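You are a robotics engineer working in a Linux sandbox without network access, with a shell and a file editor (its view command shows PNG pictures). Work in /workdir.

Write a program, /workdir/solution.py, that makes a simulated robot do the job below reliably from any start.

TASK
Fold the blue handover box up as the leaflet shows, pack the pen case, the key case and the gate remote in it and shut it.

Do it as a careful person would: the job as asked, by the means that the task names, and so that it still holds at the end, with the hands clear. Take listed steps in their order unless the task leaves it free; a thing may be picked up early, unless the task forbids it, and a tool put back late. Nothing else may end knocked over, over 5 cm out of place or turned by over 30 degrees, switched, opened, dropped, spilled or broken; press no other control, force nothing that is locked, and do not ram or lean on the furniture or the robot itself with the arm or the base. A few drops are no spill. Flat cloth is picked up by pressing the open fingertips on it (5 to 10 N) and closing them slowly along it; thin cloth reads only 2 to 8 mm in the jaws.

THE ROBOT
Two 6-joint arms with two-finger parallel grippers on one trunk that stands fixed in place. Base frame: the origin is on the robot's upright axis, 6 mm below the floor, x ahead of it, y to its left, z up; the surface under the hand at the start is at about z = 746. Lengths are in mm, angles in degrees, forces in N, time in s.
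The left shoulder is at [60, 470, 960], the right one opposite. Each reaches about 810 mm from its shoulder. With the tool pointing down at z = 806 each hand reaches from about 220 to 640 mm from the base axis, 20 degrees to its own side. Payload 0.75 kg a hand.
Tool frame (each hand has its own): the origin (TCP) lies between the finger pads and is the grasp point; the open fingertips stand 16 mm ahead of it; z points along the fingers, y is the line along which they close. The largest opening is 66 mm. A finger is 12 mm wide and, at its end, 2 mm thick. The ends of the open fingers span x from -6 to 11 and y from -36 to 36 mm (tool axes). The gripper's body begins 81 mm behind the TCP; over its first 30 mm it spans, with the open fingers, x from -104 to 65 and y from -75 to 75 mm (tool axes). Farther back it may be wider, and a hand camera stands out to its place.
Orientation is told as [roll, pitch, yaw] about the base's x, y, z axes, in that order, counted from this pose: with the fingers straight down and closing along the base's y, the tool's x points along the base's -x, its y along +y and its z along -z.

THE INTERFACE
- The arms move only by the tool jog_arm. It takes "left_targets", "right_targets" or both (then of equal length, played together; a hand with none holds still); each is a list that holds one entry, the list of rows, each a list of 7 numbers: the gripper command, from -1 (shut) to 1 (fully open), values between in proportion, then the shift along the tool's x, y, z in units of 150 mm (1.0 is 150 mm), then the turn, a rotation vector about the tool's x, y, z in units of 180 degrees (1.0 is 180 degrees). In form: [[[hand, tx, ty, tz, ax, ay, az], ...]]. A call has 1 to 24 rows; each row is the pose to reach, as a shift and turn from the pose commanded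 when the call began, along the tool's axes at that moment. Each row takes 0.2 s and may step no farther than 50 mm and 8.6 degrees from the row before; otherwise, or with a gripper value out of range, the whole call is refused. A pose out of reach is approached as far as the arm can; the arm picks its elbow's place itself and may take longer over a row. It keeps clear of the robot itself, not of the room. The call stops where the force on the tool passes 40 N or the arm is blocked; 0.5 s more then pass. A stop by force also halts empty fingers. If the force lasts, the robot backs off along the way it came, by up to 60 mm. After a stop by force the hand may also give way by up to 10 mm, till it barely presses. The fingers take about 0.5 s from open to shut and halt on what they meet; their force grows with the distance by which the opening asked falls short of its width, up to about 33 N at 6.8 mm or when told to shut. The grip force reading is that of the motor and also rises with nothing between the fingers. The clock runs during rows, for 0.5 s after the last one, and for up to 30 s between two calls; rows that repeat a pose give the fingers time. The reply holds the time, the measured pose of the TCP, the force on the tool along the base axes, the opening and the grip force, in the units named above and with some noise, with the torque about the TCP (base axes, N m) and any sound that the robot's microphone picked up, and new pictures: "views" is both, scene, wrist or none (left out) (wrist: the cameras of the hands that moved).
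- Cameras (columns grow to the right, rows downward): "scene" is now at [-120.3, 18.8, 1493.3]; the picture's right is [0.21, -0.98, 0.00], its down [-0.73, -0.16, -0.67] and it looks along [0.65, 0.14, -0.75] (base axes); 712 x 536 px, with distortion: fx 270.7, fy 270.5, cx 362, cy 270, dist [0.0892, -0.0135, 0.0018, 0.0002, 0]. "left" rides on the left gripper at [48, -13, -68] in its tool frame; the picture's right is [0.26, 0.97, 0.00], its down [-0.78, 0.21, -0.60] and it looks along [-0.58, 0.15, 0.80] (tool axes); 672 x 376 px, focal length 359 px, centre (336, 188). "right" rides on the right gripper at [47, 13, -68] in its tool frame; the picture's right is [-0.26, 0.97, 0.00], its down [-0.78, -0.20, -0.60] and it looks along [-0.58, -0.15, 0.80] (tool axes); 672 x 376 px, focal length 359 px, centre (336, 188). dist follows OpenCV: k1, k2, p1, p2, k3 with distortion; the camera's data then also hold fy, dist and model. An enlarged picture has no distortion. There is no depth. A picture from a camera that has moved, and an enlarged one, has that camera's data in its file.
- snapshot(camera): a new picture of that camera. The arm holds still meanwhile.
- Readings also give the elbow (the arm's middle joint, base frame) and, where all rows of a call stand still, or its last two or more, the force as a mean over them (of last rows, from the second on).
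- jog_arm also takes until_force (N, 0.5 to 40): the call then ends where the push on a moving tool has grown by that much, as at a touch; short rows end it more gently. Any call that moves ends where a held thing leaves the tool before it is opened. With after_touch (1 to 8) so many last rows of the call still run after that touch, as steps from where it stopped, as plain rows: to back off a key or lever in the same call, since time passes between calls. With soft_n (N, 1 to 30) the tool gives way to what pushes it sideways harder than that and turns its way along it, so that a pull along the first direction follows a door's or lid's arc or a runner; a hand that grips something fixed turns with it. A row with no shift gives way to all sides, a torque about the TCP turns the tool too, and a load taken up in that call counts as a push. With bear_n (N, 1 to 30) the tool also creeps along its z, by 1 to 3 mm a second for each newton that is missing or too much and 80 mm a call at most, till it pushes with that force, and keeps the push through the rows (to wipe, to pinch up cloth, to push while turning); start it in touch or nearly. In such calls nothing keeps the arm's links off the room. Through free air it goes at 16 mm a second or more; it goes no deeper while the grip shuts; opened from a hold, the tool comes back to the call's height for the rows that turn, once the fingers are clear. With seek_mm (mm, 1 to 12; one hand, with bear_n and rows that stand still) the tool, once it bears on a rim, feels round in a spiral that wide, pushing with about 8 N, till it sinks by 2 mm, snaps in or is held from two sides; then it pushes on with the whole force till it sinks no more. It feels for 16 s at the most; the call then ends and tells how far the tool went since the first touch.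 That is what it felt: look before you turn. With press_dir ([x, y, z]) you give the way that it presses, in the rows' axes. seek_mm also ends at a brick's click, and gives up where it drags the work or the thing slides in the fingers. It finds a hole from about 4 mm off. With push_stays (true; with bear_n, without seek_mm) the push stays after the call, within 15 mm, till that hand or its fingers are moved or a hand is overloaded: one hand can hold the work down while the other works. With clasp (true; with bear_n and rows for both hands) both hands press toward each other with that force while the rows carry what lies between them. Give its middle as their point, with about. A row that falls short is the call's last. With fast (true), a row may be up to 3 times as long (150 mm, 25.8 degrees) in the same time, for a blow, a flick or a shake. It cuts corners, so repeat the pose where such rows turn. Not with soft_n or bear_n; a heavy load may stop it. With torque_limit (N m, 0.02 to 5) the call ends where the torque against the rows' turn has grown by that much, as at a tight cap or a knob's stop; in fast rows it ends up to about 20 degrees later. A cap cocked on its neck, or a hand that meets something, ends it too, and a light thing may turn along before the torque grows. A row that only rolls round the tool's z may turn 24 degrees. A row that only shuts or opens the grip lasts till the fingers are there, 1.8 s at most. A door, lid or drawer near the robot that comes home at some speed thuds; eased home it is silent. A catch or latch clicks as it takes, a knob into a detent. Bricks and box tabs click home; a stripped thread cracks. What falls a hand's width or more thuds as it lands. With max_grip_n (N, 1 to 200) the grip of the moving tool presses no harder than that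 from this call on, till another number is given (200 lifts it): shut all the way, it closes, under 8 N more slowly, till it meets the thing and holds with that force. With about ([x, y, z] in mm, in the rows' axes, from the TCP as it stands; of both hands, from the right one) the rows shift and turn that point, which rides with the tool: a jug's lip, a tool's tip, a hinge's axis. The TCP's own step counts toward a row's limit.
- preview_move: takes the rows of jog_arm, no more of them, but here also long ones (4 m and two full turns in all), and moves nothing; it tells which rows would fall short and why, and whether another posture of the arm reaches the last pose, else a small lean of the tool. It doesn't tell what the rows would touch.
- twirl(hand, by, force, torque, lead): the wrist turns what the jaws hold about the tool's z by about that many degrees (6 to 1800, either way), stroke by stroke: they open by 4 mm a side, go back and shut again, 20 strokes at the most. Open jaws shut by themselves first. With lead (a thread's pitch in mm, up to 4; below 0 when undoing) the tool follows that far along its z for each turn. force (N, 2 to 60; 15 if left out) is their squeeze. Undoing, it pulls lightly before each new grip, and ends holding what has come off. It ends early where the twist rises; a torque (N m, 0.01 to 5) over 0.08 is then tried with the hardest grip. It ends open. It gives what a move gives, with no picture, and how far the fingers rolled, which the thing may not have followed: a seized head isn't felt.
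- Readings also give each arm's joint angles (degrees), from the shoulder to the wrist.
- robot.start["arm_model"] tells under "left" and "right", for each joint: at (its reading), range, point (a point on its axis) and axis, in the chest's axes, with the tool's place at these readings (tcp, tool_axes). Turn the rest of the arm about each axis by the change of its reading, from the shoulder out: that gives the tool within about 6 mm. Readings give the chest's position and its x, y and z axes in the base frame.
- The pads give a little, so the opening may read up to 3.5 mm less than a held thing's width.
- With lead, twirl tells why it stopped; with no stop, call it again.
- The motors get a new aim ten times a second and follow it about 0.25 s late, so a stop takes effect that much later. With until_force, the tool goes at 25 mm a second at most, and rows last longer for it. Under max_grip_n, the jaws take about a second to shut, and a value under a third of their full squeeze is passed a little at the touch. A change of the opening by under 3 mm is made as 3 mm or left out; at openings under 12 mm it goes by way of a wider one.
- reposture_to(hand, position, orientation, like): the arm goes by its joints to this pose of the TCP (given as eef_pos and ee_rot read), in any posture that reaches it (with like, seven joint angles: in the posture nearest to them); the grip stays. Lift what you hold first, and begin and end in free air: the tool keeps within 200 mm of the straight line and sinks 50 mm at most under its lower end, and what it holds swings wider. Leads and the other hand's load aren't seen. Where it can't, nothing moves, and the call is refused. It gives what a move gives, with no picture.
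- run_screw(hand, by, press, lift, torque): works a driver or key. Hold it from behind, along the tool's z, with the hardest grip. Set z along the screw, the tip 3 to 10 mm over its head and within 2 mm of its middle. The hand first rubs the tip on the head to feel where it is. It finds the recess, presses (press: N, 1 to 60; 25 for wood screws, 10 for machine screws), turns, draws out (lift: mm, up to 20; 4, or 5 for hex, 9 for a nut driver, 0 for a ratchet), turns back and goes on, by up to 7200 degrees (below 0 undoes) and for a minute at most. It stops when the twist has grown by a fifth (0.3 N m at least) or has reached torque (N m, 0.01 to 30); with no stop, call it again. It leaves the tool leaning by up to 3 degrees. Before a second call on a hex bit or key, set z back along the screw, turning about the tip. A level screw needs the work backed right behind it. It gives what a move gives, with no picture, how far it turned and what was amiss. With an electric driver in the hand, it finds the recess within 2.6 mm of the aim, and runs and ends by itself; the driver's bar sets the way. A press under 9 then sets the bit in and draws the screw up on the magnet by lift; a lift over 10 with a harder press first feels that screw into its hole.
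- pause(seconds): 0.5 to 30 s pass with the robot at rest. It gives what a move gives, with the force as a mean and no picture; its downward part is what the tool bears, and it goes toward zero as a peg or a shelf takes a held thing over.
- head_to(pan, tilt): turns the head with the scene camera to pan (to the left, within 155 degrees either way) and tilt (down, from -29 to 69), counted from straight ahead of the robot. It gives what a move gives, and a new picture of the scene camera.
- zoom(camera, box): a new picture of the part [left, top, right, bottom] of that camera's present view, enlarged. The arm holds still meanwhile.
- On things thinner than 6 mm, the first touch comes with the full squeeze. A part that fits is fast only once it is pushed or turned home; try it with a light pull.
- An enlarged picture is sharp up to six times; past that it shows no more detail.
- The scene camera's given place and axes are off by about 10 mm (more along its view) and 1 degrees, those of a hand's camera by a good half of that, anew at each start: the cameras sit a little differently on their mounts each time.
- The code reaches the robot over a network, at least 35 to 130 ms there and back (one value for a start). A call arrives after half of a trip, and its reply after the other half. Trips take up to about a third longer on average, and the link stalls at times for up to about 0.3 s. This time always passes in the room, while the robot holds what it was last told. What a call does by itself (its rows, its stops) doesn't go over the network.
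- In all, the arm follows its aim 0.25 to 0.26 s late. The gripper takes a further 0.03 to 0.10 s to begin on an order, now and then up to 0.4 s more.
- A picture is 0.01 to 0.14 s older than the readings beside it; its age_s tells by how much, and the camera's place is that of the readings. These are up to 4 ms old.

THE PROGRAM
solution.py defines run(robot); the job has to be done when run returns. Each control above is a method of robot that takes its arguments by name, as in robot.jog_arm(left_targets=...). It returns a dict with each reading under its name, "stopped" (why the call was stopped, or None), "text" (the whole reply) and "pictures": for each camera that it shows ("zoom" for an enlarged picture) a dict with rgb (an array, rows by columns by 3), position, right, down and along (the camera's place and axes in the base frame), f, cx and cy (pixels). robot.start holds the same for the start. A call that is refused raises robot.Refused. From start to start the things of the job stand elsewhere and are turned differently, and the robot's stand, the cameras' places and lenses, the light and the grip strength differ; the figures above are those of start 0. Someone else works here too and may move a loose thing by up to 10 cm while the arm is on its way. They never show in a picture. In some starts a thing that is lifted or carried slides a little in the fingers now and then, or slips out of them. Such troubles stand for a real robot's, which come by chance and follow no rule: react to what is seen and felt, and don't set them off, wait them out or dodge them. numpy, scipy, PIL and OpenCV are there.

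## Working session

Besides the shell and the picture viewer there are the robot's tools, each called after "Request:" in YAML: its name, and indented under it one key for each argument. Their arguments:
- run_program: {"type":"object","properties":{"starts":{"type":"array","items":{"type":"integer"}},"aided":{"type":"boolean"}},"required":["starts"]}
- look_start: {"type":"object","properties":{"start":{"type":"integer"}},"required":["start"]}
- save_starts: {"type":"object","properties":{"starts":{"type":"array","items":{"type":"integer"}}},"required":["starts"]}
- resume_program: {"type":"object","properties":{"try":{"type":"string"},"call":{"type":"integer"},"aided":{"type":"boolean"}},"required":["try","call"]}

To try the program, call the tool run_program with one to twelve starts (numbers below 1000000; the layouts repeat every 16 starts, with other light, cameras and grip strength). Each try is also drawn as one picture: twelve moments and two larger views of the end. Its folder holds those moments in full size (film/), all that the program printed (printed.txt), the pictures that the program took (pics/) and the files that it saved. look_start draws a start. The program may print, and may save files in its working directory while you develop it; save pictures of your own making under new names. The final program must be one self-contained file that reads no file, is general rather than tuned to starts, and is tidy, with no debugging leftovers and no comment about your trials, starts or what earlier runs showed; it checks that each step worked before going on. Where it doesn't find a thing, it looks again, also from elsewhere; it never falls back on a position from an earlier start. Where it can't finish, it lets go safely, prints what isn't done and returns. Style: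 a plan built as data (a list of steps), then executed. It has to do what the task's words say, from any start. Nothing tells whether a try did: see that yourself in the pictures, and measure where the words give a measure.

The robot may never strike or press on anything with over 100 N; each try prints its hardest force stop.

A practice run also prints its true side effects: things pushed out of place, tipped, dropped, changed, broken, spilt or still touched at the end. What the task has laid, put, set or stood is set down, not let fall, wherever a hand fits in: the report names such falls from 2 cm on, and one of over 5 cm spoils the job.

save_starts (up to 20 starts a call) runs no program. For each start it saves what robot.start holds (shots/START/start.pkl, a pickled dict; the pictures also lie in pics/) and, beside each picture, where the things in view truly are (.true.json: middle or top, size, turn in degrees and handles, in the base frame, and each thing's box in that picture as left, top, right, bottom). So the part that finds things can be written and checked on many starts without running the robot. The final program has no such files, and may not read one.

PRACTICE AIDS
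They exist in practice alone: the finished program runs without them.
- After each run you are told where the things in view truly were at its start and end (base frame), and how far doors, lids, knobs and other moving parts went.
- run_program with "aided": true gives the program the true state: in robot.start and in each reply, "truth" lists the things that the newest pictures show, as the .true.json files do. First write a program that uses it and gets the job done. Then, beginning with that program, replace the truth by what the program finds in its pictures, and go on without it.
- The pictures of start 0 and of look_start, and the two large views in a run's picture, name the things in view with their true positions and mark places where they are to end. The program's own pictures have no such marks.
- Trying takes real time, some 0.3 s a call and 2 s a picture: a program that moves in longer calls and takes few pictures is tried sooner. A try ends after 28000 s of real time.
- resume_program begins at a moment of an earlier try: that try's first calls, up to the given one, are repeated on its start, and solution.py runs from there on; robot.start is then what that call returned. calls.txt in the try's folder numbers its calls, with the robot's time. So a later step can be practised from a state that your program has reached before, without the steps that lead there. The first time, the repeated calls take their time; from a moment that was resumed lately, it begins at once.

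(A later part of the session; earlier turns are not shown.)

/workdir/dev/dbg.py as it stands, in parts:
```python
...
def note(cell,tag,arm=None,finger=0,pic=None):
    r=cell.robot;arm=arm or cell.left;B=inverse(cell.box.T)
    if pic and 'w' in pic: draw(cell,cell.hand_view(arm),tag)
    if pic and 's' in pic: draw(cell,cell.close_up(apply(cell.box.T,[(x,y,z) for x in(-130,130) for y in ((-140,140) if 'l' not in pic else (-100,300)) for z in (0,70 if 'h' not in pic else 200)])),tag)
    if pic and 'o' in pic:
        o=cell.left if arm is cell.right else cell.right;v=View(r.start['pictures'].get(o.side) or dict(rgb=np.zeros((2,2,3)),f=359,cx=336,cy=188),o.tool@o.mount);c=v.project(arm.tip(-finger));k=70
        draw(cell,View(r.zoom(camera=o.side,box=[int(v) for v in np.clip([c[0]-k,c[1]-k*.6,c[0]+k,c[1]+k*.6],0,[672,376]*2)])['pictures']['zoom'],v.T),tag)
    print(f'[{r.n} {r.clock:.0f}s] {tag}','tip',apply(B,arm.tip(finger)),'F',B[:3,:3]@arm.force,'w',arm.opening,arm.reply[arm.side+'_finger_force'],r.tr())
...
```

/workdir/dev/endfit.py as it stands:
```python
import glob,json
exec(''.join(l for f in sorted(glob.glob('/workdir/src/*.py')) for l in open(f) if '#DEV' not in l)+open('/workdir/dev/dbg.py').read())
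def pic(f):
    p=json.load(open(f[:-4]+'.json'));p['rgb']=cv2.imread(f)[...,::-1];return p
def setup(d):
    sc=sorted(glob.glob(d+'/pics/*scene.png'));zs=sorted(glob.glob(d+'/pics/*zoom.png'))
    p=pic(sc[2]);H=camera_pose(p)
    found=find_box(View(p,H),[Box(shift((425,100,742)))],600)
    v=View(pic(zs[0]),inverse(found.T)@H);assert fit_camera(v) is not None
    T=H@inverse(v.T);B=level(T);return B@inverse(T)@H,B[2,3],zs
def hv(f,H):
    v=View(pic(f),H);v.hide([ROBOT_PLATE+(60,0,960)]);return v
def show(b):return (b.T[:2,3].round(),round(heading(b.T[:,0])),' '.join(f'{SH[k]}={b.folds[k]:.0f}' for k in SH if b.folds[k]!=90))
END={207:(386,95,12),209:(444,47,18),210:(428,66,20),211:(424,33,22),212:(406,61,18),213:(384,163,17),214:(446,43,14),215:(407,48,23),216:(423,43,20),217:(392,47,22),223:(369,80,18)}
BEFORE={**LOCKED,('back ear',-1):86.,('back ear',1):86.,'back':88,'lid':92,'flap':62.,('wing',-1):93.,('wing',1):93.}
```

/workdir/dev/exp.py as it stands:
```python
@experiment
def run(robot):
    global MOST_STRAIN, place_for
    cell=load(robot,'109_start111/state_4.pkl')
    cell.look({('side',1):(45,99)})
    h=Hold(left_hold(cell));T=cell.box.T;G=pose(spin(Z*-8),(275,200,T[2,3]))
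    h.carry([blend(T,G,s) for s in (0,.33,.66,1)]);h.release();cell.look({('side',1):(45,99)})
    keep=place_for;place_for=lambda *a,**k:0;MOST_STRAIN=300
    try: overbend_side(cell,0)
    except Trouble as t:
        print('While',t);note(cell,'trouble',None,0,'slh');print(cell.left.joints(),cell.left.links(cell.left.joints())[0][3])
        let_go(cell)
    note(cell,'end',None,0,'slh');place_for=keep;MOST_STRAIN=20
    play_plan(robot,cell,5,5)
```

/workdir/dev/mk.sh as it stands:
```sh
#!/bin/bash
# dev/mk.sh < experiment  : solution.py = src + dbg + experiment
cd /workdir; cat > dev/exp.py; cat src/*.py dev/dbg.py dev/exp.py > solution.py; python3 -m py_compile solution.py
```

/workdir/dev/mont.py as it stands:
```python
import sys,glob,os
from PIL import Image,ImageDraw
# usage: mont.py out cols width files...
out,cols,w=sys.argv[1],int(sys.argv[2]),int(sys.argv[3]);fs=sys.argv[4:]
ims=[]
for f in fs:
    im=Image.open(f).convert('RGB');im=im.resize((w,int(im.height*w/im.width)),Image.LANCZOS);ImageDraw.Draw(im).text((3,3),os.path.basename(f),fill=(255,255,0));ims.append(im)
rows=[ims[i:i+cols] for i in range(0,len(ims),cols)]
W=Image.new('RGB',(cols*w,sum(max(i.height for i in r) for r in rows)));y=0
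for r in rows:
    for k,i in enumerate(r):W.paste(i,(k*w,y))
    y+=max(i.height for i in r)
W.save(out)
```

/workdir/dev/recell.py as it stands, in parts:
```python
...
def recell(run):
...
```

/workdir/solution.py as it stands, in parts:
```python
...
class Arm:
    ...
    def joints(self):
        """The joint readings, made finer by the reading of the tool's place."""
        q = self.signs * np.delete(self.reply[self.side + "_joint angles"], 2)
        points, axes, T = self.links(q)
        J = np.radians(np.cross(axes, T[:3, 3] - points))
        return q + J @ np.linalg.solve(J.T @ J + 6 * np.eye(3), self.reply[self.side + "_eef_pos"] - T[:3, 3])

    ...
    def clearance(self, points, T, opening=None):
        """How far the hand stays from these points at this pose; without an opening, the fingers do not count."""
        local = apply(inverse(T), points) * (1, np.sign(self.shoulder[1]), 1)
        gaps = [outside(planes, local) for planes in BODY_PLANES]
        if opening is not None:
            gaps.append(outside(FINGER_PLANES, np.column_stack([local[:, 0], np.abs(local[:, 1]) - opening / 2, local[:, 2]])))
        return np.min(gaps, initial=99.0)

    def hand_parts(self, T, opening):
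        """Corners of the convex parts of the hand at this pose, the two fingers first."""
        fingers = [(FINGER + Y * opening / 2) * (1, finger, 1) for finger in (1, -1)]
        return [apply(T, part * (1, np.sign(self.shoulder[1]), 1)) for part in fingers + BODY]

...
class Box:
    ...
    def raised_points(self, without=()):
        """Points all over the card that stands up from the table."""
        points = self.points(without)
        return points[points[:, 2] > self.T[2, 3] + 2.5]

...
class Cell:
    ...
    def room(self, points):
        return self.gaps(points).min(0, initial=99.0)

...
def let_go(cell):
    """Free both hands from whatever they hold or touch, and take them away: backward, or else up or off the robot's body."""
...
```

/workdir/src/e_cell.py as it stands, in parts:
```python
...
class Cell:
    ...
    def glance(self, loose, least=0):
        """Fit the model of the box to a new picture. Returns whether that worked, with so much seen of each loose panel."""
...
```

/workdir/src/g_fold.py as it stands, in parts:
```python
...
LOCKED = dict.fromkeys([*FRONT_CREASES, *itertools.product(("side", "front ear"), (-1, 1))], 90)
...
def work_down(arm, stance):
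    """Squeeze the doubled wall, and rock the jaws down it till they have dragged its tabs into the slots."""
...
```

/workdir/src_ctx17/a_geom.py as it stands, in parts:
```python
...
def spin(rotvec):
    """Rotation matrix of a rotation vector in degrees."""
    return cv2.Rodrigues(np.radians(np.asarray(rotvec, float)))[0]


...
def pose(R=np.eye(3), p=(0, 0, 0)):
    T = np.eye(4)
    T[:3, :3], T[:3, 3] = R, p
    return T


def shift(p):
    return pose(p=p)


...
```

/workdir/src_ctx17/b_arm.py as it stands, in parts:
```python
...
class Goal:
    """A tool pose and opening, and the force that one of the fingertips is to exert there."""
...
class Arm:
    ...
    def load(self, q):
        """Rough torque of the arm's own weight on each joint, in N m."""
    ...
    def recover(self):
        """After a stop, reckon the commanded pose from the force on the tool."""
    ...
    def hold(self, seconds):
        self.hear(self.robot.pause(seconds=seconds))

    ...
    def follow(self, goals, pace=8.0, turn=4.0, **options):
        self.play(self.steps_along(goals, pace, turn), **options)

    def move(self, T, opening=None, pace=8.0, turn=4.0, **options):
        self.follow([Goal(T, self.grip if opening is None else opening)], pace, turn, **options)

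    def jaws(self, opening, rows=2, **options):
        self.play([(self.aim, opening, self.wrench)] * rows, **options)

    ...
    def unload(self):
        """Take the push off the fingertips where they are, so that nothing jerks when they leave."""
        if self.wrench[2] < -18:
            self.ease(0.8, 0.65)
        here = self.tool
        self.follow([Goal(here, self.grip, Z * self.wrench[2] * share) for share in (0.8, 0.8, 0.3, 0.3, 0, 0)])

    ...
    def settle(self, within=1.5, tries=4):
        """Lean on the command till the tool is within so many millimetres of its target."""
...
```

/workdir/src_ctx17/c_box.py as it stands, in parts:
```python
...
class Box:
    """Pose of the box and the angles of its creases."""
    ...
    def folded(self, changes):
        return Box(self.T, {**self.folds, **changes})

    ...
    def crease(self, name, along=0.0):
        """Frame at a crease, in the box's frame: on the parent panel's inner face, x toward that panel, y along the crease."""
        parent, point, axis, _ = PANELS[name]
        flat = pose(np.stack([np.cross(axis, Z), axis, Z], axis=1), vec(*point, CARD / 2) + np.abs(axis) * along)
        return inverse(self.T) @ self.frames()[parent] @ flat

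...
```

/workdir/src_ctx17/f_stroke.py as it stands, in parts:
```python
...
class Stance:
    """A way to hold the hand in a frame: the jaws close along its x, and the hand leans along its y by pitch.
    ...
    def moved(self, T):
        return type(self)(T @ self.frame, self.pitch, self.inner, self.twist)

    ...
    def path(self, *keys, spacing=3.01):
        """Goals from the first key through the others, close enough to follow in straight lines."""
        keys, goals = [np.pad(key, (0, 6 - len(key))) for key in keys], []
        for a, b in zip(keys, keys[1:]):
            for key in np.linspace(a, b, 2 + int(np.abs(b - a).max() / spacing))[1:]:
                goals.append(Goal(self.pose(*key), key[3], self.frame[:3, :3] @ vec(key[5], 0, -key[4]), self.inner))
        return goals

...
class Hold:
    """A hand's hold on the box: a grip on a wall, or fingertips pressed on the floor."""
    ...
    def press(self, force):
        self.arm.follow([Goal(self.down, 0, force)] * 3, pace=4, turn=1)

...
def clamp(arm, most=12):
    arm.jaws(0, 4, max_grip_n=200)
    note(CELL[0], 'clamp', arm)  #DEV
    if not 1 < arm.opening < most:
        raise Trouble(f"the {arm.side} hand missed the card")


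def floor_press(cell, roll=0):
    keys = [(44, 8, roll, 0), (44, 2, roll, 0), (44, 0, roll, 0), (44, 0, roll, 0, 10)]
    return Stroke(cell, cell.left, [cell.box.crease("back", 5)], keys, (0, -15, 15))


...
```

```bash
cd /workdir && cat > dev/exp242.py <<'E'
def setup242(robot):
    cell=load(robot,'114_start242/state_c.pkl');L,R=cell.arms
    cell.box=Box(pose(spin(Z*32),(399,138,743.1))).folded({**LOCKED,('back ear',1):86,('back ear',-1):86})
    for a in cell.arms:a.recover();a.grip=0;a.astray=False
    cell.glance({});note(cell,'start',R);note(cell,'start',L)
    h=cell.hold=Hold.__new__(Hold);h.cell,h.arm,h.opening,h.stroke,h.way=cell,L,0,floor_press(cell,-30),3;h.down=L.tool
    h.press(-26*Z);R.unload()
    return cell,Stance(cell.box.T@cell.box.crease('front',-20),-35,1)
E
(cat dev/exp242.py; cat <<'E'
@experiment
def run(robot):
    if abs(robot.start['clock']-1324)<1:
        print(robot.start['text'])
        robot.zoom(camera="scene", box=[290, 200, 450, 320]);robot.snapshot(camera="right");return
    cell,stance=setup242(robot);L,R=cell.arms
    R.jaws(15,3);R.move(stance.pose(11,18,0,15));note(cell,'regrip',R)
    work_down(R,stance)
    st2=stance.moved(shift(-20*cell.box.T[:3,0]))
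    R.jaws(15,3);R.move(st2.pose(11,18,0,15));clamp(R,26)
    L.unload();L.follow([Goal(shift(Z*h)@L.target,0) for h in(2,5,10,65)])
    s=Stance(cell.box.T@cell.box.crease('front',72),22,1)
    L.move(s.pose(60,75,30,0));L.move(s.pose(4.5,62,30,0));L.settle(1);note(cell,'above',L,1,'s')
    L.follow(s.path((4.5,62,30,0),(4.5,54,30,0),(4.5,53.5,30,0,10),spacing=2));note(cell,'10',L,1)
    L.follow(s.path((4.5,53.5,30,0,10),(4.5,53,30,0,24),spacing=2));L.hold(3);note(cell,'24',L,1,'s')
    work_down(R,st2);note(cell,'end',L,1,'s')
E
) | bash dev/mk.sh
```

```text
(no output)
```

Request:
resume_program:
  try: "114_start242"
  call: 569
  aided: true

```text
start 242: the program ran to its end; ended at 1417 s after 41 calls; force stops 0; side effects: keybox is still touched; keybox front is still touched; keybox inner is still touched; keybox right side is still touched; picture: runs/117_start242/film.png
truly, at the start (base frame, mm): blue handover box middle [460.0, 181.0, 750.0], turned 14.0 degrees; pen case middle [471.0, -165.0, 763.0], turned -94.0 degrees; blue handover box inside top [459.0, 183.0, 751.0], turned 14.0 degrees; key case middle [346.0, -127.0, 763.0], turned -91.0 degrees; gate remote middle [405.0, -178.0, 762.0], turned -103.0 degrees; blue handover box left side middle [343.0, 153.0, 750.0], turned to 0.0 degrees (shut 90.0, open 0.0); blue handover box left back ear middle [319.0, 255.0, 750.0], turned to 0.0 degrees (shut 90.0, open 0.0); blue handover box left front ear middle [368.0, 51.0, 750.0], turned to -0.0 degrees (shut 90.0, open 0.0); blue handover box back wall middle [435.0, 283.0, 750.0], turned to -0.0 degrees (shut 90.0, open 0.0); blue handover box front wall middle [484.0, 79.0, 750.0], turned to -0.0 degrees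 (shut 90.0, open 0.0); blue handover box wall top middle [491.0, 51.0, 750.0], turned to -0.0 degrees (shut 90.0, open 0.0); handover goods tray middle [407.0, -158.0, 753.0], turned -96.0 degrees; blue handover box inner wall middle [498.0, 24.0, 750.0], turned to -0.0 degrees (shut 90.0, open 0.0); blue handover box left lid wing middle [305.0, 357.0, 750.0], turned to 0.0 degrees (shut 90.0, open 0.0); blue handover box right side middle [576.0, 209.0, 750.0], turned to 0.0 degrees (shut 90.0, open 0.0); blue handover box lid middle [412.0, 380.0, 750.0], turned to 0.0 degrees (shut 90.0, open 0.0)
truly, at the end (base frame, mm): blue handover box middle [396.0, 124.0, 750.0], turned 29.0 degrees; pen case middle [471.0, -165.0, 763.0], turned -94.0 degrees; blue handover box inside top [395.0, 125.0, 751.0], turned 29.0 degrees; key case middle [346.0, -127.0, 763.0], turned -91.0 degrees; blue handover box left front ear middle [375.0, 25.0, 776.0], turned to 89.8 degrees (shut 90.0, open 0.0); blue handover box front wall middle [434.0, 55.0, 776.0], turned to 90.3 degrees (shut 90.0, open 0.0); blue handover box inner wall middle [431.0, 60.0, 779.0], turned to 116.2 degrees (shut 90.0, open 0.0); blue handover box wall top middle [433.0, 57.0, 803.0], turned to 63.6 degrees (shut 90.0, open 0.0); blue handover box right side middle [479.0, 170.0, 776.0], turned to 88.0 degrees (shut 90.0, open 0.0); blue handover box left side middle [313.0, 77.0, 776.0], turned to 88.1 degrees (shut 90.0, open 0.0); blue handover box right back ear middle [416.0, 223.0, 776.0], turned to 88.6 degrees (shut 90.0, open 0.0); blue handover box left back ear middle [300.0, 159.0, 776.0], turned to 86.4 degrees (shut 90.0, open 0.0); blue handover box back wall middle [345.0, 215.0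, 750.0], turned to 0.0 degrees (shut 90.0, open 0.0); handover goods tray middle [407.0, -158.0, 753.0], turned -96.0 degrees; blue handover box right lid wing middle [390.0, 358.0, 750.0], turned to 0.4 degrees (shut 90.0, open 0.0); blue handover box lid middle [296.0, 302.0, 750.0], turned to -0.0 degrees (shut 90.0, open 0.0)
truly, parts that move: blue handover box left side turns from 90 (shut) to 0 (open) degrees: 0 at the start, 0 to 88.4 on the way, 88.1 at the end; blue handover box left back ear turns from 90 (shut) to 0 (open) degrees: 0 at the start, 0 to 86.4 on the way, 86.4 at the end; blue handover box left front ear turns from 90 (shut) to 0 (open) degrees: -0 at the start, -0 to 89.9 on the way, 89.8 at the end; blue handover box back wall turns from 90 (shut) to 0 (open) degrees: -0 at the start, -0 to -0 on the way, 0 at the end; blue handover box front wall turns from 90 (shut) to 0 (open) degrees: -0 at the start, -0 to 90.4 on the way, 90.3 at the end; blue handover box wall top turns from 90 (shut) to 0 (open) degrees: -0 at the start, -0 to 72 on the way, 63.6 at the end; blue handover box inner wall turns from 90 (shut) to 0 (open) degrees: -0 at the start, -0 to 117.1 on the way, 116.2 at the end; blue handover box left lid wing turns from 90 (shut) to 0 (open) degrees: 0 at the start, 0 to 0.1 on the way, 0.1 at the end
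```

```bash
cd /workdir; cut -c1-220 runs/116_start242/log.txt; ls runs/116_start242/my
```

```text
cut: runs/116_start242/log.txt: No such file or directory
ls: cannot access 'runs/116_start242/my': No such file or directory
```

```bash
cd /workdir && ls runs | tail -4; cut -c1-220 runs/117_start242/log.txt; python3 dev/mont.py /tmp/m.png 3 500 runs/117_start242/my/*_*.png
```

```text
114_start287
114_start303
115_start242
117_start242
[1 0s] look  208/284 [401. 138.] 32 T=90.0(66.8) I=90.0(113.2)
[1 0s] start tip [-24.7 -74.    4.3] F [-2.7 -1.8 13.4] w 8.0 28.3 box[394, 134, 750],32,t0 L=88.2 R=88.2 LF=89.7 LB=86.4 F=90.1 T=66.8 I=113.2
[1 0s] start tip [-8.3 35.8  3.6] F [-0.4 -1.8 16.2] w 0.0 21.8 box[394, 134, 750],32,t0 
[5 1332s] regrip tip [-18.3 -72.6  17.5] F [ 3.2  3.8 -5.2] w 15.7 1.2 box[394, 135, 750],32,t0 T=64.6 I=107.9
[6 1334s] clamp tip [-17.3 -74.6  18. ] F [ 5.5  4.2 -0.5] w 8.0 27.6 box[394, 135, 750],32,t0 T=70.8 I=109.3
[8 1342s] rocked 8 tip [-19.7 -74.5  15.1] F [0.3 0.4 7. ] w 8.4 27.4 box[394, 134, 750],32,t0 
[9 1346s] rocked 14 tip [-21.5 -74.4  10.5] F [1.3 2.2 9.4] w 8.4 27.7 box[394, 134, 750],32,t0 
[10 1350s] rocked 20 tip [-25.6 -74.1   5.2] F [-2.1  0.6 16.6] w 8.4 27.6 box[393, 134, 750],31,t0 T=72.0 I=108.2
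[11 1354s] rocked 20 tip [-27.3 -74.    4.2] F [-6.2 -1.8 17.6] w 8.4 27.1 box[393, 134, 750],31,t0 
[16 1361s] clamp tip [-40.6 -73.9  14.6] F [10.   6.4 -0.3] w 8.0 28.5 box[393, 134, 750],31,t0 T=70.2 I=109.9
[26 1376s] above tip [ 68.2 -73.7  66. ] F [ 1.1 -3.5 -3.1] w 0.0 21.8 box[397, 131, 750],31,t0 RB=88.7
[27 1380s] 10 tip [ 71.9 -66.4  48.7] F [-0.8  0.8  2.3] w 0.0 22.1 box[397, 131, 750],31,t0 
[30 1385s] 24 tip [ 72.2 -61.5  41.5] F [ 2.7 -8.2 20.4] w 0.0 22.0 box[397, 131, 750],31,t0 
[31 1387s] clamp tip [-39.  -78.1  14.9] F [ 7.6  4.9 -0.6] w 8.0 28.7 box[396, 131, 750],31,t0 
[33 1395s] rocked 8 tip [-39.9 -78.3  13.2] F [-5.3 -2.6 12.3] w 8.0 27.9 box[396, 130, 750],31,t0 T=64.5 I=115.3
[34 1399s] rocked 14 tip [-41.3 -78.9  12. ] F [-0.   0.9 14.3] w 8.0 28.1 box[396, 129, 750],31,t0 T=62.6 I=117.1
[35 1403s] rocked 20 tip [-43.2 -80.    9.2] F [-3.2 -1.3 19.6] w 8.0 27.5 box[397, 127, 750],29,t0 
[36 1407s] rocked 20 tip [-44.5 -81.2   6.3] F [-1.7 -1.3 17.4] w 8.4 28.3 box[396, 125, 750],29,t0 
[37 1411s] rocked 20 tip [-45.7 -82.2   4.1] F [-5.  -2.1 18.8] w 8.4 27.9 box[396, 123, 750],29,t0 
[40 1414s] end tip [ 53.4 -60.4  31.6] F [-4.9 -3.8 15.5] w 0.0 21.7 box[396, 123, 750],29,t0 T=63.6
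```

View /tmp/m.png

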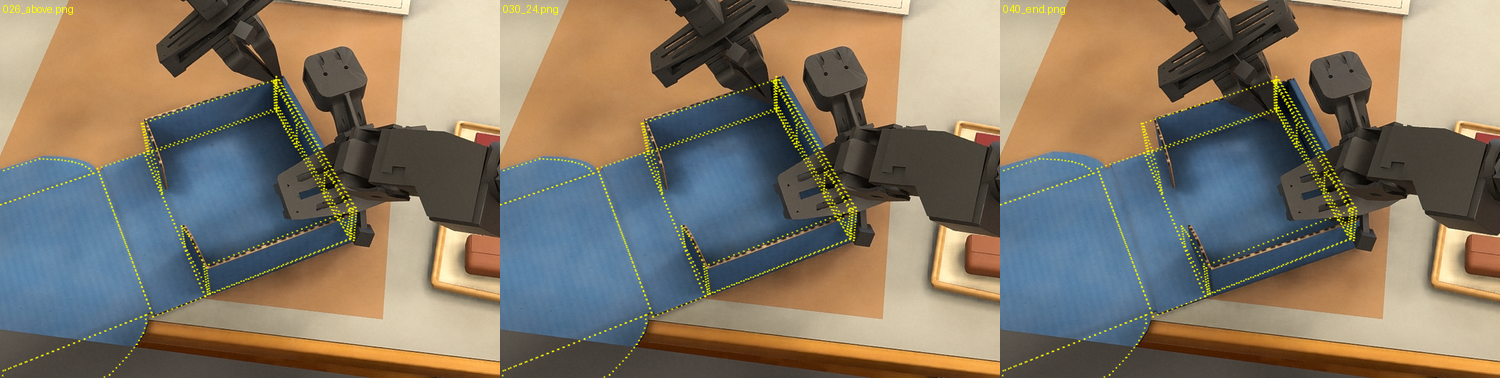

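```bash
cd /workdir && (cat dev/exp242.py; cat <<'E'
@experiment
def run(robot):
    if abs(robot.start['clock']-1324)<1:
        print(robot.start['text'])
        robot.zoom(camera="scene", box=[290, 200, 450, 320]);robot.snapshot(camera="right");return
    cell,stance=setup242(robot);L,R=cell.arms
    st2=stance.moved(shift(-20*cell.box.T[:3,0]))
    R.jaws(15,3);R.move(st2.pose(11,18,0,15));clamp(R,26);R.unload()
    L.unload();L.follow([Goal(shift(Z*h)@L.target,0) for h in(2,5,10,65)])
    s=Stance(cell.box.T@cell.box.crease('front',72),22,1)
    L.move(s.pose(60,75,30,0));cell.glance({});s=Stance(cell.box.T@cell.box.crease('front',72),22,1)
    x=2.5
    L.move(s.pose(x,58,30,0));L.settle(1);note(cell,'above',L,1,'sw')
    L.follow(s.path((x,58,30,0),(x,52,30,0),(x,52,30,0,10),spacing=2));note(cell,'10',L,1)
    L.follow(s.path((x,52,30,0,10),(x,52,30,0,26),spacing=2));L.hold(3);note(cell,'24',L,1,'sw')
    work_down(R,st2);note(cell,'end',L,1,'s')
E
) | bash dev/mk.sh
```

```text
(no output)
```

Request:
resume_program:
  try: "114_start242"
  call: 569
  aided: true

```text
start 242: the program ran to its end; ended at 1376 s after 29 calls; force stops 0; side effects: keybox front is still touched; keybox roll is still touched; keybox inner is still touched; picture: runs/118_start242/film.png
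truly, at the start (base frame, mm): blue handover box middle [460.0, 181.0, 750.0], turned 14.0 degrees; pen case middle [471.0, -165.0, 763.0], turned -94.0 degrees; blue handover box inside top [459.0, 183.0, 751.0], turned 14.0 degrees; key case middle [346.0, -127.0, 763.0], turned -91.0 degrees; gate remote middle [405.0, -178.0, 762.0], turned -103.0 degrees; blue handover box left side middle [343.0, 153.0, 750.0], turned to 0.0 degrees (shut 90.0, open 0.0); blue handover box left back ear middle [319.0, 255.0, 750.0], turned to 0.0 degrees (shut 90.0, open 0.0); blue handover box left front ear middle [368.0, 51.0, 750.0], turned to -0.0 degrees (shut 90.0, open 0.0); blue handover box back wall middle [435.0, 283.0, 750.0], turned to -0.0 degrees (shut 90.0, open 0.0); blue handover box front wall middle [484.0, 79.0, 750.0], turned to -0.0 degrees (shut 90.0, open 0.0); blue handover box wall top middle [491.0, 51.0, 750.0], turned to -0.0 degrees (shut 90.0, open 0.0); handover goods tray middle [407.0, -158.0, 753.0], turned -96.0 degrees; blue handover box inner wall middle [498.0, 24.0, 750.0], turned to -0.0 degrees (shut 90.0, open 0.0); blue handover box left lid wing middle [305.0, 357.0, 750.0], turned to 0.0 degrees (shut 90.0, open 0.0); blue handover box right side middle [576.0, 209.0, 750.0], turned to 0.0 degrees (shut 90.0, open 0.0); blue handover box lid middle [412.0, 380.0, 750.0], turned to 0.0 degrees (shut 90.0, open 0.0)
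truly, at the end (base frame, mm): blue handover box middle [393.0, 133.0, 750.0], turned 33.0 degrees; pen case middle [471.0, -165.0, 763.0], turned -94.0 degrees; blue handover box inside top [392.0, 135.0, 751.0], turned 33.0 degrees; key case middle [346.0, -127.0, 763.0], turned -91.0 degrees; blue handover box left front ear middle [379.0, 35.0, 776.0], turned to 90.0 degrees (shut 90.0, open 0.0); blue handover box inner wall middle [432.0, 72.0, 777.0], turned to 99.1 degrees (shut 90.0, open 0.0); blue handover box front wall middle [436.0, 67.0, 776.0], turned to 90.5 degrees (shut 90.0, open 0.0); blue handover box wall top middle [434.0, 70.0, 802.0], turned to 81.4 degrees (shut 90.0, open 0.0); blue handover box right side middle [473.0, 184.0, 776.0], turned to 88.9 degrees (shut 90.0, open 0.0); blue handover box left side middle [314.0, 83.0, 776.0], turned to 88.9 degrees (shut 90.0, open 0.0); blue handover box right back ear middle [408.0, 233.0, 776.0], turned to 88.7 degrees (shut 90.0, open 0.0); blue handover box left back ear middle [296.0, 163.0, 776.0], turned to 86.4 degrees (shut 90.0, open 0.0); blue handover box back wall middle [337.0, 222.0, 750.0], turned to -0.0 degrees (shut 90.0, open 0.0); handover goods tray middle [407.0, -158.0, 753.0], turned -96.0 degrees; blue handover box lid middle [283.0, 306.0, 750.0], turned to 0.0 degrees (shut 90.0, open 0.0); blue handover box right lid wing middle [374.0, 367.0, 750.0], turned to 0.4 degrees (shut 90.0, open 0.0)
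truly, parts that move: blue handover box left side turns from 90 (shut) to 0 (open) degrees: 0 at the start, 0 to 88.9 on the way, 88.9 at the end; blue handover box left back ear turns from 90 (shut) to 0 (open) degrees: 0 at the start, 0 to 86.4 on the way, 86.4 at the end; blue handover box left front ear turns from 90 (shut) to 0 (open) degrees: -0 at the start, -0 to 90 on the way, 90 at the end; blue handover box back wall turns from 90 (shut) to 0 (open) degrees: -0 at the start, -0 to -0 on the way, -0 at the end; blue handover box front wall turns from 90 (shut) to 0 (open) degrees: -0 at the start, -0 to 90.5 on the way, 90.5 at the end; blue handover box wall top turns from 90 (shut) to 0 (open) degrees: -0 at the start, -0 to 81.4 on the way, 81.4 at the end; blue handover box inner wall turns from 90 (shut) to 0 (open) degrees: -0 at the start, -0 to 113.2 on the way, 99.1 at the end; blue handover box left lid wing turns from 90 (shut) to 0 (open) degrees: 0 at the start, 0 to 0.1 on the way, 0.1 at the end
```

Request:
resume_program:
  try: "114_start246"
  call: 568

```text
start 246: the program ran to its end; ended at 1327 s after 3 calls; force stops 0; side effects: none; picture: runs/119_start246/film.png
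truly, at the start (base frame, mm): blue handover box middle [450.0, 227.0, 741.0], turned 18.0 degrees; pen case middle [474.0, -79.0, 755.0], turned -84.0 degrees; blue handover box inside top [449.0, 229.0, 743.0], turned 18.0 degrees; key case middle [345.0, -62.0, 755.0], turned -81.0 degrees; gate remote middle [412.0, -103.0, 754.0], turned -93.0 degrees; handover goods tray middle [410.0, -83.0, 745.0], turned -86.0 degrees; blue handover box left front ear middle [367.0, 91.0, 741.0], turned to -0.0 degrees (shut 90.0, open 0.0); blue handover box back wall middle [418.0, 327.0, 741.0], turned to -0.0 degrees (shut 90.0, open 0.0); blue handover box left back ear middle [304.0, 290.0, 741.0], turned to 0.0 degrees (shut 90.0, open 0.0); blue handover box left side middle [336.0, 191.0, 741.0], turned to 0.0 degrees (shut 90.0, open 0.0); blue handover box inner wall middle [499.0, 73.0, 741.0], turned to -0.0 degrees (shut 90.0, open 0.0); blue handover box lid middle [388.0, 422.0, 741.0], turned to 0.0 degrees (shut 90.0, open 0.0); blue handover box right back ear middle [532.0, 362.0, 741.0], turned to 0.0 degrees (shut 90.0, open 0.0); blue handover box right side middle [564.0, 263.0, 741.0], turned to 0.0 degrees (shut 90.0, open 0.0); blue handover box front wall middle [481.0, 127.0, 741.0], turned to -0.0 degrees (shut 90.0, open 0.0); blue handover box wall top middle [490.0, 100.0, 741.0], turned to -0.0 degrees (shut 90.0, open 0.0)
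truly, at the end (base frame, mm): blue handover box middle [481.0, 103.0, 741.0], turned 3.0 degrees; pen case middle [474.0, -79.0, 755.0], turned -84.0 degrees; blue handover box inside top [481.0, 104.0, 743.0], turned 3.0 degrees; blue handover box front wall middle [485.0, 23.0, 767.0], turned to 89.5 degrees (shut 90.0, open 0.0); blue handover box inner wall middle [485.0, 31.0, 768.0], turned to 93.2 degrees (shut 90.0, open 0.0); blue handover box wall top middle [485.0, 27.0, 793.0], turned to 86.0 degrees (shut 90.0, open 0.0); blue handover box left front ear middle [420.0, 23.0, 767.0], turned to 89.6 degrees (shut 90.0, open 0.0); blue handover box right front ear middle [550.0, 31.0, 767.0], turned to 89.6 degrees (shut 90.0, open 0.0); blue handover box left side middle [387.0, 97.0, 767.0], turned to 89.7 degrees (shut 90.0, open 0.0); blue handover box left lid wing middle [379.0, 276.0, 825.0], turned to 83.0 degrees (shut 90.0, open 0.0); handover goods tray middle [410.0, -83.0, 745.0], turned -86.0 degrees; blue handover box right side middle [575.0, 108.0, 767.0], turned to 89.1 degrees (shut 90.0, open 0.0); blue handover box left back ear middle [411.0, 177.0, 767.0], turned to 85.4 degrees (shut 90.0, open 0.0); blue handover box lid flap middle [466.0, 371.0, 853.0], turned to -6.1 degrees (shut 90.0, open 0.0); blue handover box right back ear middle [542.0, 184.0, 767.0], turned to 86.1 degrees (shut 90.0, open 0.0); blue handover box back wall middle [475.0, 203.0, 755.0], turned to 32.5 degrees (shut 90.0, open 0.0)
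truly, parts that move: blue handover box left front ear turns from 90 (shut) to 0 (open) degrees: -0 at the start, -19.9 to 135.9 on the way, 89.6 at the end; blue handover box back wall turns from 90 (shut) to 0 (open) degrees: -0 at the start, -0.5 to 81.4 on the way, 32.5 at the end; blue handover box left back ear turns from 90 (shut) to 0 (open) degrees: 0 at the start, -20.2 to 143.5 on the way, 85.4 at the end; blue handover box left side turns from 90 (shut) to 0 (open) degrees: 0 at the start, 0 to 144.9 on the way, 89.7 at the end; blue handover box inner wall turns from 90 (shut) to 0 (open) degrees: -0 at the start, -0 to 107.6 on the way, 93.2 at the end; blue handover box lid turns from 90 (shut) to 0 (open) degrees: 0 at the start, -3.4 to 13.1 on the way, -1.8 at the end; blue handover box right back ear turns from 90 (shut) to 0 (open) degrees: 0 at the start, -18.3 to 144.7 on the way, 86.1 at the end; blue handover box right side turns from 90 (shut) to 0 (open) degrees: 0 at the start, 0 to 144.2 on the way, 89.1 at the end
```

```bash
cd /workdir; for d in $(ls runs | tail -2); do echo $d; cut -c1-260 runs/$d/log.txt; done
```

```text
118_start242
[1 0s] look  208/284 [401. 138.] 32 T=90.0(66.8) I=90.0(113.2)
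[1 0s] start tip [-24.7 -74.    4.3] F [-2.7 -1.8 13.4] w 8.0 28.3 box[394, 134, 750],32,t0 L=88.2 R=88.2 LF=89.7 LB=86.4 F=90.1 T=66.8 I=113.2
[1 0s] start tip [-8.3 35.8  3.6] F [-0.4 -1.8 16.2] w 0.0 21.8 box[394, 134, 750],32,t0 
[6 1334s] clamp tip [-40.1 -74.2  15.9] F [6.7 4.3 0.1] w 8.0 28.4 box[394, 135, 750],32,t0 T=70.4 I=109.7
[12 1345s] look  331/415 [401. 138.] 32 T=90.0(70.3) I=90.0(109.8)
[17 1349s] above tip [ 67.3 -75.9  62.1] F [ 3.5 -5.4 -1.3] w 0.0 21.9 box[394, 135, 750],32,t0 RB=88.7
[18 1352s] 10 tip [ 67.4 -75.8  55.9] F [-1.4 -1.4 13.2] w 0.0 22.2 box[394, 135, 750],32,t0 
[22 1358s] 24 tip [ 67.6 -75.3  55.4] F [-0.6 -9.2 36.8] w 0.0 22.7 box[394, 134, 750],32,t0 
[23 1360s] clamp tip [-40.  -74.2  15.6] F [-2.6 -0.8  3.1] w 8.4 28.1 box[394, 134, 750],32,t0 
[25 1368s] rocked 8 tip [-41.  -75.5  13.8] F [0.6 0.7 9. ] w 8.4 27.9 box[393, 133, 750],33,t0 T=78.3 I=102.1
  TXT 26 heard: click, click
[26 1372s] rocked 14 tip [-40.7 -75.3  12.8] F [ 2.9  1.1 12.1] w 8.4 28.1 box[393, 133, 750],33,t0 T=80.5 I=99.9
[28 1374s] end tip [ 67.5 -74.8  55.2] F [ 0.6 -7.5 33.4] w 0.0 21.9 box[393, 133, 750],33,t0 
119_start246
clock: 1324.0
left_eef_pos: [303.2, 375.2, 859.6]
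left_ee_rot: [-64.8, -40.2, 17.0]
left_contact_force: [3.0, 0.5, -5.9]
left_mean force: [1.93, 0.29, -5.32]
left_torque: [-0.08, -0.07, 0.03]
left_opening: 65.8
left_finger_force: 0.1
left_joint angles: [-24.2, 18.9, 0.0, 161.5, 99.8, 71.1, -133.6]
left_elbow: [200.0, 533.0, 1223.9]
right_eef_pos: [463.1, 40.8, 772.9]
right_ee_rot: [1.1, -49.3, 5.7]
right_contact_force: [-3.3, -5.8, 1.8]
right_mean force: [-2.9, -5.95, 1.5]
right_torque: [0.05, -0.02, 0.12]
right_opening: 27.4
right_finger_force: 0.1
right_joint angles: [62.8, 61.5, 0.0, 57.9, -60.1, 46.1, 94.9]
right_elbow: [194.1, -210.0, 1051.0]
right hand out of reach, approached as far as the arm can: row 1 (row 1: the arm can't take that pose from this posture; short by 0.0 mm and 5.0 degrees)
right joints allow a turn about the tool's z of: [80.0, -270.0]
chest position: [0.1, 0.0, 959.9]
chest axes: [[1.0, 0.0, 0.0], [0.0, 1.0, 0.0], [0.0, 0.0, 1.0]]
head pan, tilt: [8.0, 48.1]
stops so far: 1
```

```bash
cd /workdir
grep -h "out of reach" runs/*/log.txt | cut -c1-240 | sed 's/^ *TXT [0-9]* //' | sort | uniq | shuf -n 14 --random-source=solution.py
bash dev/mk.sh <<'E'
@experiment
def run(robot):
    cell=load(robot,'114_start246/state_c.pkl');L,R=cell.arms
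    cell.box=Box(pose(spin(Z*3),(482,109,716.3))).folded({**LOCKED,('back ear',1):86,('back ear',-1):86,'back':32.5,'lid':-2,('wing',-1):83,'flap':-6})
    for a in cell.arms:a.recover()
    R.grip=28
    cell.glance({});note(cell,'start',R,0,'slh');note(cell,'start',L)
    global servo_log
    def servo_log(a,o):
        note(cell,a.side,a);print('     q',a.joints().round(),'aim',a.aim.round(),'card',round(a.clearance(cell.box.raised_points(),a.tool,a.opening)),'room',round(cell.room(np.vstack(a.hand_parts(a.tool,a.opening)))),robot.things['pen case']['centre'])
    let_go(cell)
E
```

```text
left hand out of reach, approached as far as the arm can: row 1 (row 1: the arm would meet the other arm; short by 6.0 mm and 1.0 degrees)
left hand out of reach, approached as far as the arm can: row 11 (row 11: joint 2 at its end (1 is at the shoulder); short by 6.0 mm and 0.0 degrees)
left hand out of reach, approached as far as the arm can: row 8 (row 8: joint 6 at its end (1 is at the shoulder); short by 2.0 mm and 6.0 degrees)
left hand out of reach, approached as far as the arm can: row 8 (row 8: the arm would meet the robot's body; short by 4.0 mm and 1.0 degrees)
left hand out of reach, approached as far as the arm can: row 1 (row 1: the arm would meet the other arm; short by 12.0 mm and 1.0 degrees)
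left hand out of reach, approached as far as the arm can: row 2 (row 2: the arm would meet the robot's body; short by 4.0 mm and 0.0 degrees)
left hand out of reach, approached as far as the arm can: row 9 (row 9: the arm would meet the robot's body; short by 4.0 mm and 1.0 degrees)
right hand out of reach, approached as far as the arm can: row 10 (row 10: the arm would meet the robot's body; short by 6.0 mm and 1.0 degrees)
left hand out of reach, approached as far as the arm can: row 1 (row 1: the arm would meet the other arm; short by 10.0 mm and 1.0 degrees)
left hand out of reach, approached as far as the arm can: row 9 (row 9: the arm would meet the robot's body; short by 5.0 mm and 4.0 degrees)
left hand out of reach, approached as far as the arm can: row 10 (row 10: the arm would meet the robot's body; short by 5.0 mm and 1.0 degrees)
left hand out of reach, approached as far as the arm can: row 18 (row 18: the arm would meet the other arm; short by 8.0 mm and 0.0 degrees)
left hand out of reach, approached as far as the arm can: row 1 (row 1: the arm would meet the other arm; short by 3.0 mm and 5.0 degrees)
left hand out of reach, approached as far as the arm can: row 9 (row 9: the arm would meet the robot's body; short by 5.0 mm and 5.0 degrees)
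```

Request:
resume_program:
  try: "114_start246"
  call: 568
  aided: true

```text
start 246: the program ran to its end; ended at 1351 s after 14 calls; force stops 0; side effects: none; picture: runs/120_start246/film.png
truly, at the start (base frame, mm): blue handover box middle [450.0, 227.0, 741.0], turned 18.0 degrees; pen case middle [474.0, -79.0, 755.0], turned -84.0 degrees; blue handover box inside top [449.0, 229.0, 743.0], turned 18.0 degrees; key case middle [345.0, -62.0, 755.0], turned -81.0 degrees; gate remote middle [412.0, -103.0, 754.0], turned -93.0 degrees; handover goods tray middle [410.0, -83.0, 745.0], turned -86.0 degrees; blue handover box left front ear middle [367.0, 91.0, 741.0], turned to -0.0 degrees (shut 90.0, open 0.0); blue handover box back wall middle [418.0, 327.0, 741.0], turned to -0.0 degrees (shut 90.0, open 0.0); blue handover box left back ear middle [304.0, 290.0, 741.0], turned to 0.0 degrees (shut 90.0, open 0.0); blue handover box left side middle [336.0, 191.0, 741.0], turned to 0.0 degrees (shut 90.0, open 0.0); blue handover box inner wall middle [499.0, 73.0, 741.0], turned to -0.0 degrees (shut 90.0, open 0.0); blue handover box lid middle [388.0, 422.0, 741.0], turned to 0.0 degrees (shut 90.0, open 0.0); blue handover box right back ear middle [532.0, 362.0, 741.0], turned to 0.0 degrees (shut 90.0, open 0.0); blue handover box right side middle [564.0, 263.0, 741.0], turned to 0.0 degrees (shut 90.0, open 0.0); blue handover box front wall middle [481.0, 127.0, 741.0], turned to -0.0 degrees (shut 90.0, open 0.0); blue handover box wall top middle [490.0, 100.0, 741.0], turned to -0.0 degrees (shut 90.0, open 0.0)
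truly, at the end (base frame, mm): blue handover box middle [466.0, 75.0, 741.0], turned 2.0 degrees; key case middle [347.0, -80.0, 755.0], turned -81.0 degrees; blue handover box lid flap middle [459.0, 340.0, 859.0], turned to -6.1 degrees (shut 90.0, open 0.0); blue handover box left lid wing middle [370.0, 249.0, 828.0], turned to 83.0 degrees (shut 90.0, open 0.0); blue handover box lid middle [461.0, 259.0, 810.0], turned to -1.2 degrees (shut 90.0, open 0.0)
truly, parts that move: blue handover box left front ear turns from 90 (shut) to 0 (open) degrees: -0 at the start, -0 to 89.6 on the way, 89.6 at the end; blue handover box back wall turns from 90 (shut) to 0 (open) degrees: -0 at the start, -0 to 32.9 on the way, 32.9 at the end; blue handover box left back ear turns from 90 (shut) to 0 (open) degrees: 0 at the start, 0 to 87.7 on the way, 87.3 at the end; blue handover box left side turns from 90 (shut) to 0 (open) degrees: 0 at the start, 0 to 91.5 on the way, 91.2 at the end; blue handover box inner wall turns from 90 (shut) to 0 (open) degrees: -0 at the start, -0 to 93.3 on the way, 93.3 at the end; blue handover box lid turns from 90 (shut) to 0 (open) degrees: 0 at the start, -1.8 to 0 on the way, -1.2 at the end; blue handover box right back ear turns from 90 (shut) to 0 (open) degrees: 0 at the start, 0 to 86.1 on the way, 86 at the end; blue handover box right side turns from 90 (shut) to 0 (open) degrees: 0 at the start, 0 to 89.1 on the way, 89.1 at the end
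```

```bash
cd /workdir && cp final_v4.py solution.py; for d in $(ls runs | tail -1); do echo $d; cut -c1-260 runs/$d/log.txt; done
```

```text
120_start246
[1 0s] look  506/564 [484. 110.] 4 
[2 0s] start tip [ -4.6 -76.   14.9] F [-3.7 -5.6  1.8] w 27.4 0.1 box[481, 103, 741],3,t0 L=89.7 R=89.1 LF=89.6 LB=85.4 RB=86.1 F=89.5 T=86.0 I=93.2 B=32.5 flap=-6.1 LW=83.0
[2 0s] start tip [-163.4  249.   119.5] F [ 3.   0.3 -5.9] w 65.8 0.1 box[481, 103, 741],3,t0 
[3 1326s] left tip [-162.6  249.7  120.3] F [ 1.7  1.  -4.8] w 65.8 0.1 box[481, 103, 741],3,t0 
     q [  24.   19.  162. -100.   71.  133.] aim [  24.   19.  162. -100.   71.  134.] card 47 room -2 [474.0, -79.0, 755.0]
[4 1327s] left tip [-188.2  302.   138. ] F [-0.5 -1.2 -4.2] w 65.8 0.2 box[481, 103, 741],3,t0 
     q [ 47.  12. 161. -76.  73. 126.] aim [ 46.  13. 161. -76.  73. 127.] card 81 room 1 [474.0, -79.0, 755.0]
[5 1330s] left tip [-188.4  302.8  266.5] F [ 0.8 -0.1 -3. ] w 65.8 0.0 box[481, 103, 741],3,t0 
     q [ 47. -27. 154. -71.  90.  83.] aim [ 46. -27. 154. -71.  90.  83.] card 99 room 20 [474.0, -79.0, 755.0]
[7 1335s] left tip [-148.4  430.5  338. ] F [-1.3 -1.  -1. ] w 65.8 0.0 box[481, 103, 741],3,t0 lid=-1.8
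     q [ 15. -20. 104.  -4.  94.  11.] aim [ 15. -20. 104.  -4.  94.  11.] card 99 room 99 [474.0, -79.0, 755.0]
[8 1336s] right tip [ 12.7 -91.7   7.1] F [ 1.   8.2 17.4] w 38.7 0.1 box[491, 99, 741],9,t0 L=91.5 LB=87.7
     q [ 61.  61.  64. -71.  41. 103.] aim [ 63.  61.  58. -60.  46.  95.] card -9 room -10 [485.0, -98.0, 755.0]
[9 1338s] right tip [ -33.9 -117.7    7.2] F [ 3.8  5.9 -4.4] w 39.8 0.3 box[472, 74, 741],4,t0 
     q [ 63.  54.  77. -70.  42. 109.] aim [ 67.  52.  68. -61.  49.  99.] card -7 room -20 [466.0, -113.0, 755.0]
[10 1340s] right tip [ -35.8 -117.6   33.5] F [ 3.4  5.4 -4.3] w 39.4 0.0 box[470, 70, 754],4,t9 
     q [ 64.  50.  78. -67.  43. 106.] aim [ 67.  49.  69. -59.  50.  96.] card 0 room 6 [466.0, -113.0, 755.0]
[12 1346s] right tip [-125.3 -600.9  306.2] F [ 4.9 -0.5  1. ] w 60.4 0.0 box[466, 75, 741],2,t0 
     q [  2.  -7.  98. -14.  85.   8.] aim [  2.  -7.  98. -14.  85.   8.] card 99 room 99 [466.0, -113.0, 755.0]
[13 1348s] right tip [-224.1 -625.1  335.1] F [ 4.8 -1.4  1.8] w 63.4 0.1 box[466, 75, 741],2,t0 
     q [-14. -22. 106.  -2.  94. -15.] aim [-15. -22. 105.  -2.  94. -15.] card 99 room 99 [466.0, -113.0, 755.0]
```

```bash
cd /workdir && cat > solution.py <<'E'
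def run(robot):
    def show(tag, r):
        print(tag, r["right_eef_pos"], r["right_ee_rot"], r["right_joint angles"], r["right_contact_force"], r["right_opening"], r["stopped"],
              [l for l in r["text"].split("\n") if not l.startswith(("left_", "right_", "chest", "head", "clock", "left joints", "stops so"))])
    show("start", robot.start)
    g = 2 * 28 / 66 - 1
    show("pause", robot.pause(seconds=1))
    print(robot.preview_move(right_targets=[[[g, 0, 0, 0, 0, 0, 0]]])["text"][:300])
    print(robot.preview_move(right_targets=[[[g, 0, 0, -0.001, 0, 0, 0], [g, 0, 0, -0.01, 0, 0, 0], [g, 0, 0, -0.1, 0, 0, 0]]])["text"][:400])
    show("zero", robot.jog_arm(right_targets=[[[g, 0, 0, 0, 0, 0, 0]] * 3]))
    show("tiny", robot.jog_arm(right_targets=[[[g, 0, 0, -0.001, 0, 0, 0]] * 3]))
    show("back", robot.jog_arm(right_targets=[[[g, 0, 0, -0.03, 0, 0, 0]] * 3]))
    robot.head_to(pan=120, tilt=0)
E
```

```text
(no output)
```

Request:
resume_program:
  try: "114_start246"
  call: 568

```text
start 246: the program ran to its end; ended at 1332 s after 7 calls; force stops 0; side effects: keybox front is still touched; keybox inner is still touched; keybox goods is still touched; keybox pen is still touched; picture: runs/121_start246/film.png
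truly, at the start (base frame, mm): blue handover box middle [450.0, 227.0, 741.0], turned 18.0 degrees; pen case middle [474.0, -79.0, 755.0], turned -84.0 degrees; blue handover box inside top [449.0, 229.0, 743.0], turned 18.0 degrees; key case middle [345.0, -62.0, 755.0], turned -81.0 degrees; gate remote middle [412.0, -103.0, 754.0], turned -93.0 degrees; handover goods tray middle [410.0, -83.0, 745.0], turned -86.0 degrees; blue handover box left front ear middle [367.0, 91.0, 741.0], turned to -0.0 degrees (shut 90.0, open 0.0); blue handover box back wall middle [418.0, 327.0, 741.0], turned to -0.0 degrees (shut 90.0, open 0.0); blue handover box left back ear middle [304.0, 290.0, 741.0], turned to 0.0 degrees (shut 90.0, open 0.0); blue handover box left side middle [336.0, 191.0, 741.0], turned to 0.0 degrees (shut 90.0, open 0.0); blue handover box inner wall middle [499.0, 73.0, 741.0], turned to -0.0 degrees (shut 90.0, open 0.0); blue handover box lid middle [388.0, 422.0, 741.0], turned to 0.0 degrees (shut 90.0, open 0.0); blue handover box right back ear middle [532.0, 362.0, 741.0], turned to 0.0 degrees (shut 90.0, open 0.0); blue handover box right side middle [564.0, 263.0, 741.0], turned to 0.0 degrees (shut 90.0, open 0.0); blue handover box front wall middle [481.0, 127.0, 741.0], turned to -0.0 degrees (shut 90.0, open 0.0); blue handover box wall top middle [490.0, 100.0, 741.0], turned to -0.0 degrees (shut 90.0, open 0.0)
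truly, at the end (base frame, mm): blue handover box middle [497.0, 93.0, 741.0], turned 4.0 degrees; pen case middle [477.0, -94.0, 755.0], turned -84.0 degrees; blue handover box inside top [497.0, 95.0, 743.0], turned 4.0 degrees; blue handover box front wall middle [502.0, 14.0, 767.0], turned to 89.5 degrees (shut 90.0, open 0.0); blue handover box inner wall middle [501.0, 21.0, 768.0], turned to 93.3 degrees (shut 90.0, open 0.0); blue handover box wall top middle [502.0, 18.0, 793.0], turned to 85.9 degrees (shut 90.0, open 0.0); blue handover box left front ear middle [438.0, 14.0, 766.0], turned to 89.6 degrees (shut 90.0, open 0.0); handover goods tray middle [411.0, -83.0, 745.0], turned -86.0 degrees; blue handover box right side middle [591.0, 100.0, 767.0], turned to 89.1 degrees (shut 90.0, open 0.0); blue handover box left lid wing middle [393.0, 267.0, 823.0], turned to 83.0 degrees (shut 90.0, open 0.0); blue handover box left back ear middle [427.0, 166.0, 766.0], turned to 87.7 degrees (shut 90.0, open 0.0); blue handover box lid flap middle [479.0, 363.0, 850.0], turned to -6.1 degrees (shut 90.0, open 0.0); blue handover box back wall middle [490.0, 194.0, 755.0], turned to 31.6 degrees (shut 90.0, open 0.0); blue handover box lid middle [485.0, 280.0, 805.0], turned to -1.8 degrees (shut 90.0, open 0.0); handover box leaflet middle [767.0, 222.0, 873.0], turned -84.0 degrees
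truly, parts that move: blue handover box left front ear turns from 90 (shut) to 0 (open) degrees: -0 at the start, -0 to 89.6 on the way, 89.6 at the end; blue handover box back wall turns from 90 (shut) to 0 (open) degrees: -0 at the start, -0 to 32.5 on the way, 31.6 at the end; blue handover box left back ear turns from 90 (shut) to 0 (open) degrees: 0 at the start, 0 to 87.7 on the way, 87.7 at the end; blue handover box left side turns from 90 (shut) to 0 (open) degrees: 0 at the start, 0 to 91.5 on the way, 91.5 at the end; blue handover box inner wall turns from 90 (shut) to 0 (open) degrees: -0 at the start, -0 to 93.3 on the way, 93.3 at the end; blue handover box lid turns from 90 (shut) to 0 (open) degrees: 0 at the start, -1.8 to 0 on the way, -1.8 at the end; blue handover box right back ear turns from 90 (shut) to 0 (open) degrees: 0 at the start, 0 to 86.1 on the way, 86 at the end; blue handover box right side turns from 90 (shut) to 0 (open) degrees: 0 at the start, 0 to 89.1 on the way, 89.1 at the end
start [463.1, 40.8, 772.9] [1.1, -49.3, 5.7] [62.8, 61.5, 0.0, 57.9, -60.1, 46.1, 94.9] [-3.3, -5.8, 1.8] 27.4 None ["right hand out of reach, approached as far as the arm can: row 1 (row 1: the arm can't take that pose from this posture; short by 0.0 mm and 5.0 degrees)", "right joints allow a turn about the tool's z of: [80.0, -270.0]"]
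pause [463.1, 40.8, 773.0] [1.1, -49.3, 5.7] [62.8, 61.5, 0.0, 57.9, -60.1, 46.1, 94.9] [-3.1, -5.7, 1.2] 27.4 None []
every row is in reach
every row is in reach
zero [463.1, 40.8, 773.0] [1.1, -49.3, 5.7] [62.8, 61.5, 0.0, 57.9, -60.1, 46.1, 94.9] [-2.8, -5.9, 0.9] 27.4 None ["right joints allow a turn about the tool's z of: [80.0, -270.0]"]
tiny [477.9, 27.3, 763.7] [3.4, -52.1, 5.9] [60.8, 60.5, 0.0, 63.9, -69.9, 40.6, 103.7] [0.8, 6.0, 14.2] 27.4 None ["right joints allow a turn about the tool's z of: [70.0, -280.0]"]
back [477.4, 24.4, 763.7] [2.8, -52.1, 6.3] [60.7, 60.1, 0.0, 64.8, -70.3, 40.6, 104.0] [2.0, 5.9, 13.3] 27.3 None ["right joints allow a turn about the tool's z of: [70.0, -280.0]"]
```

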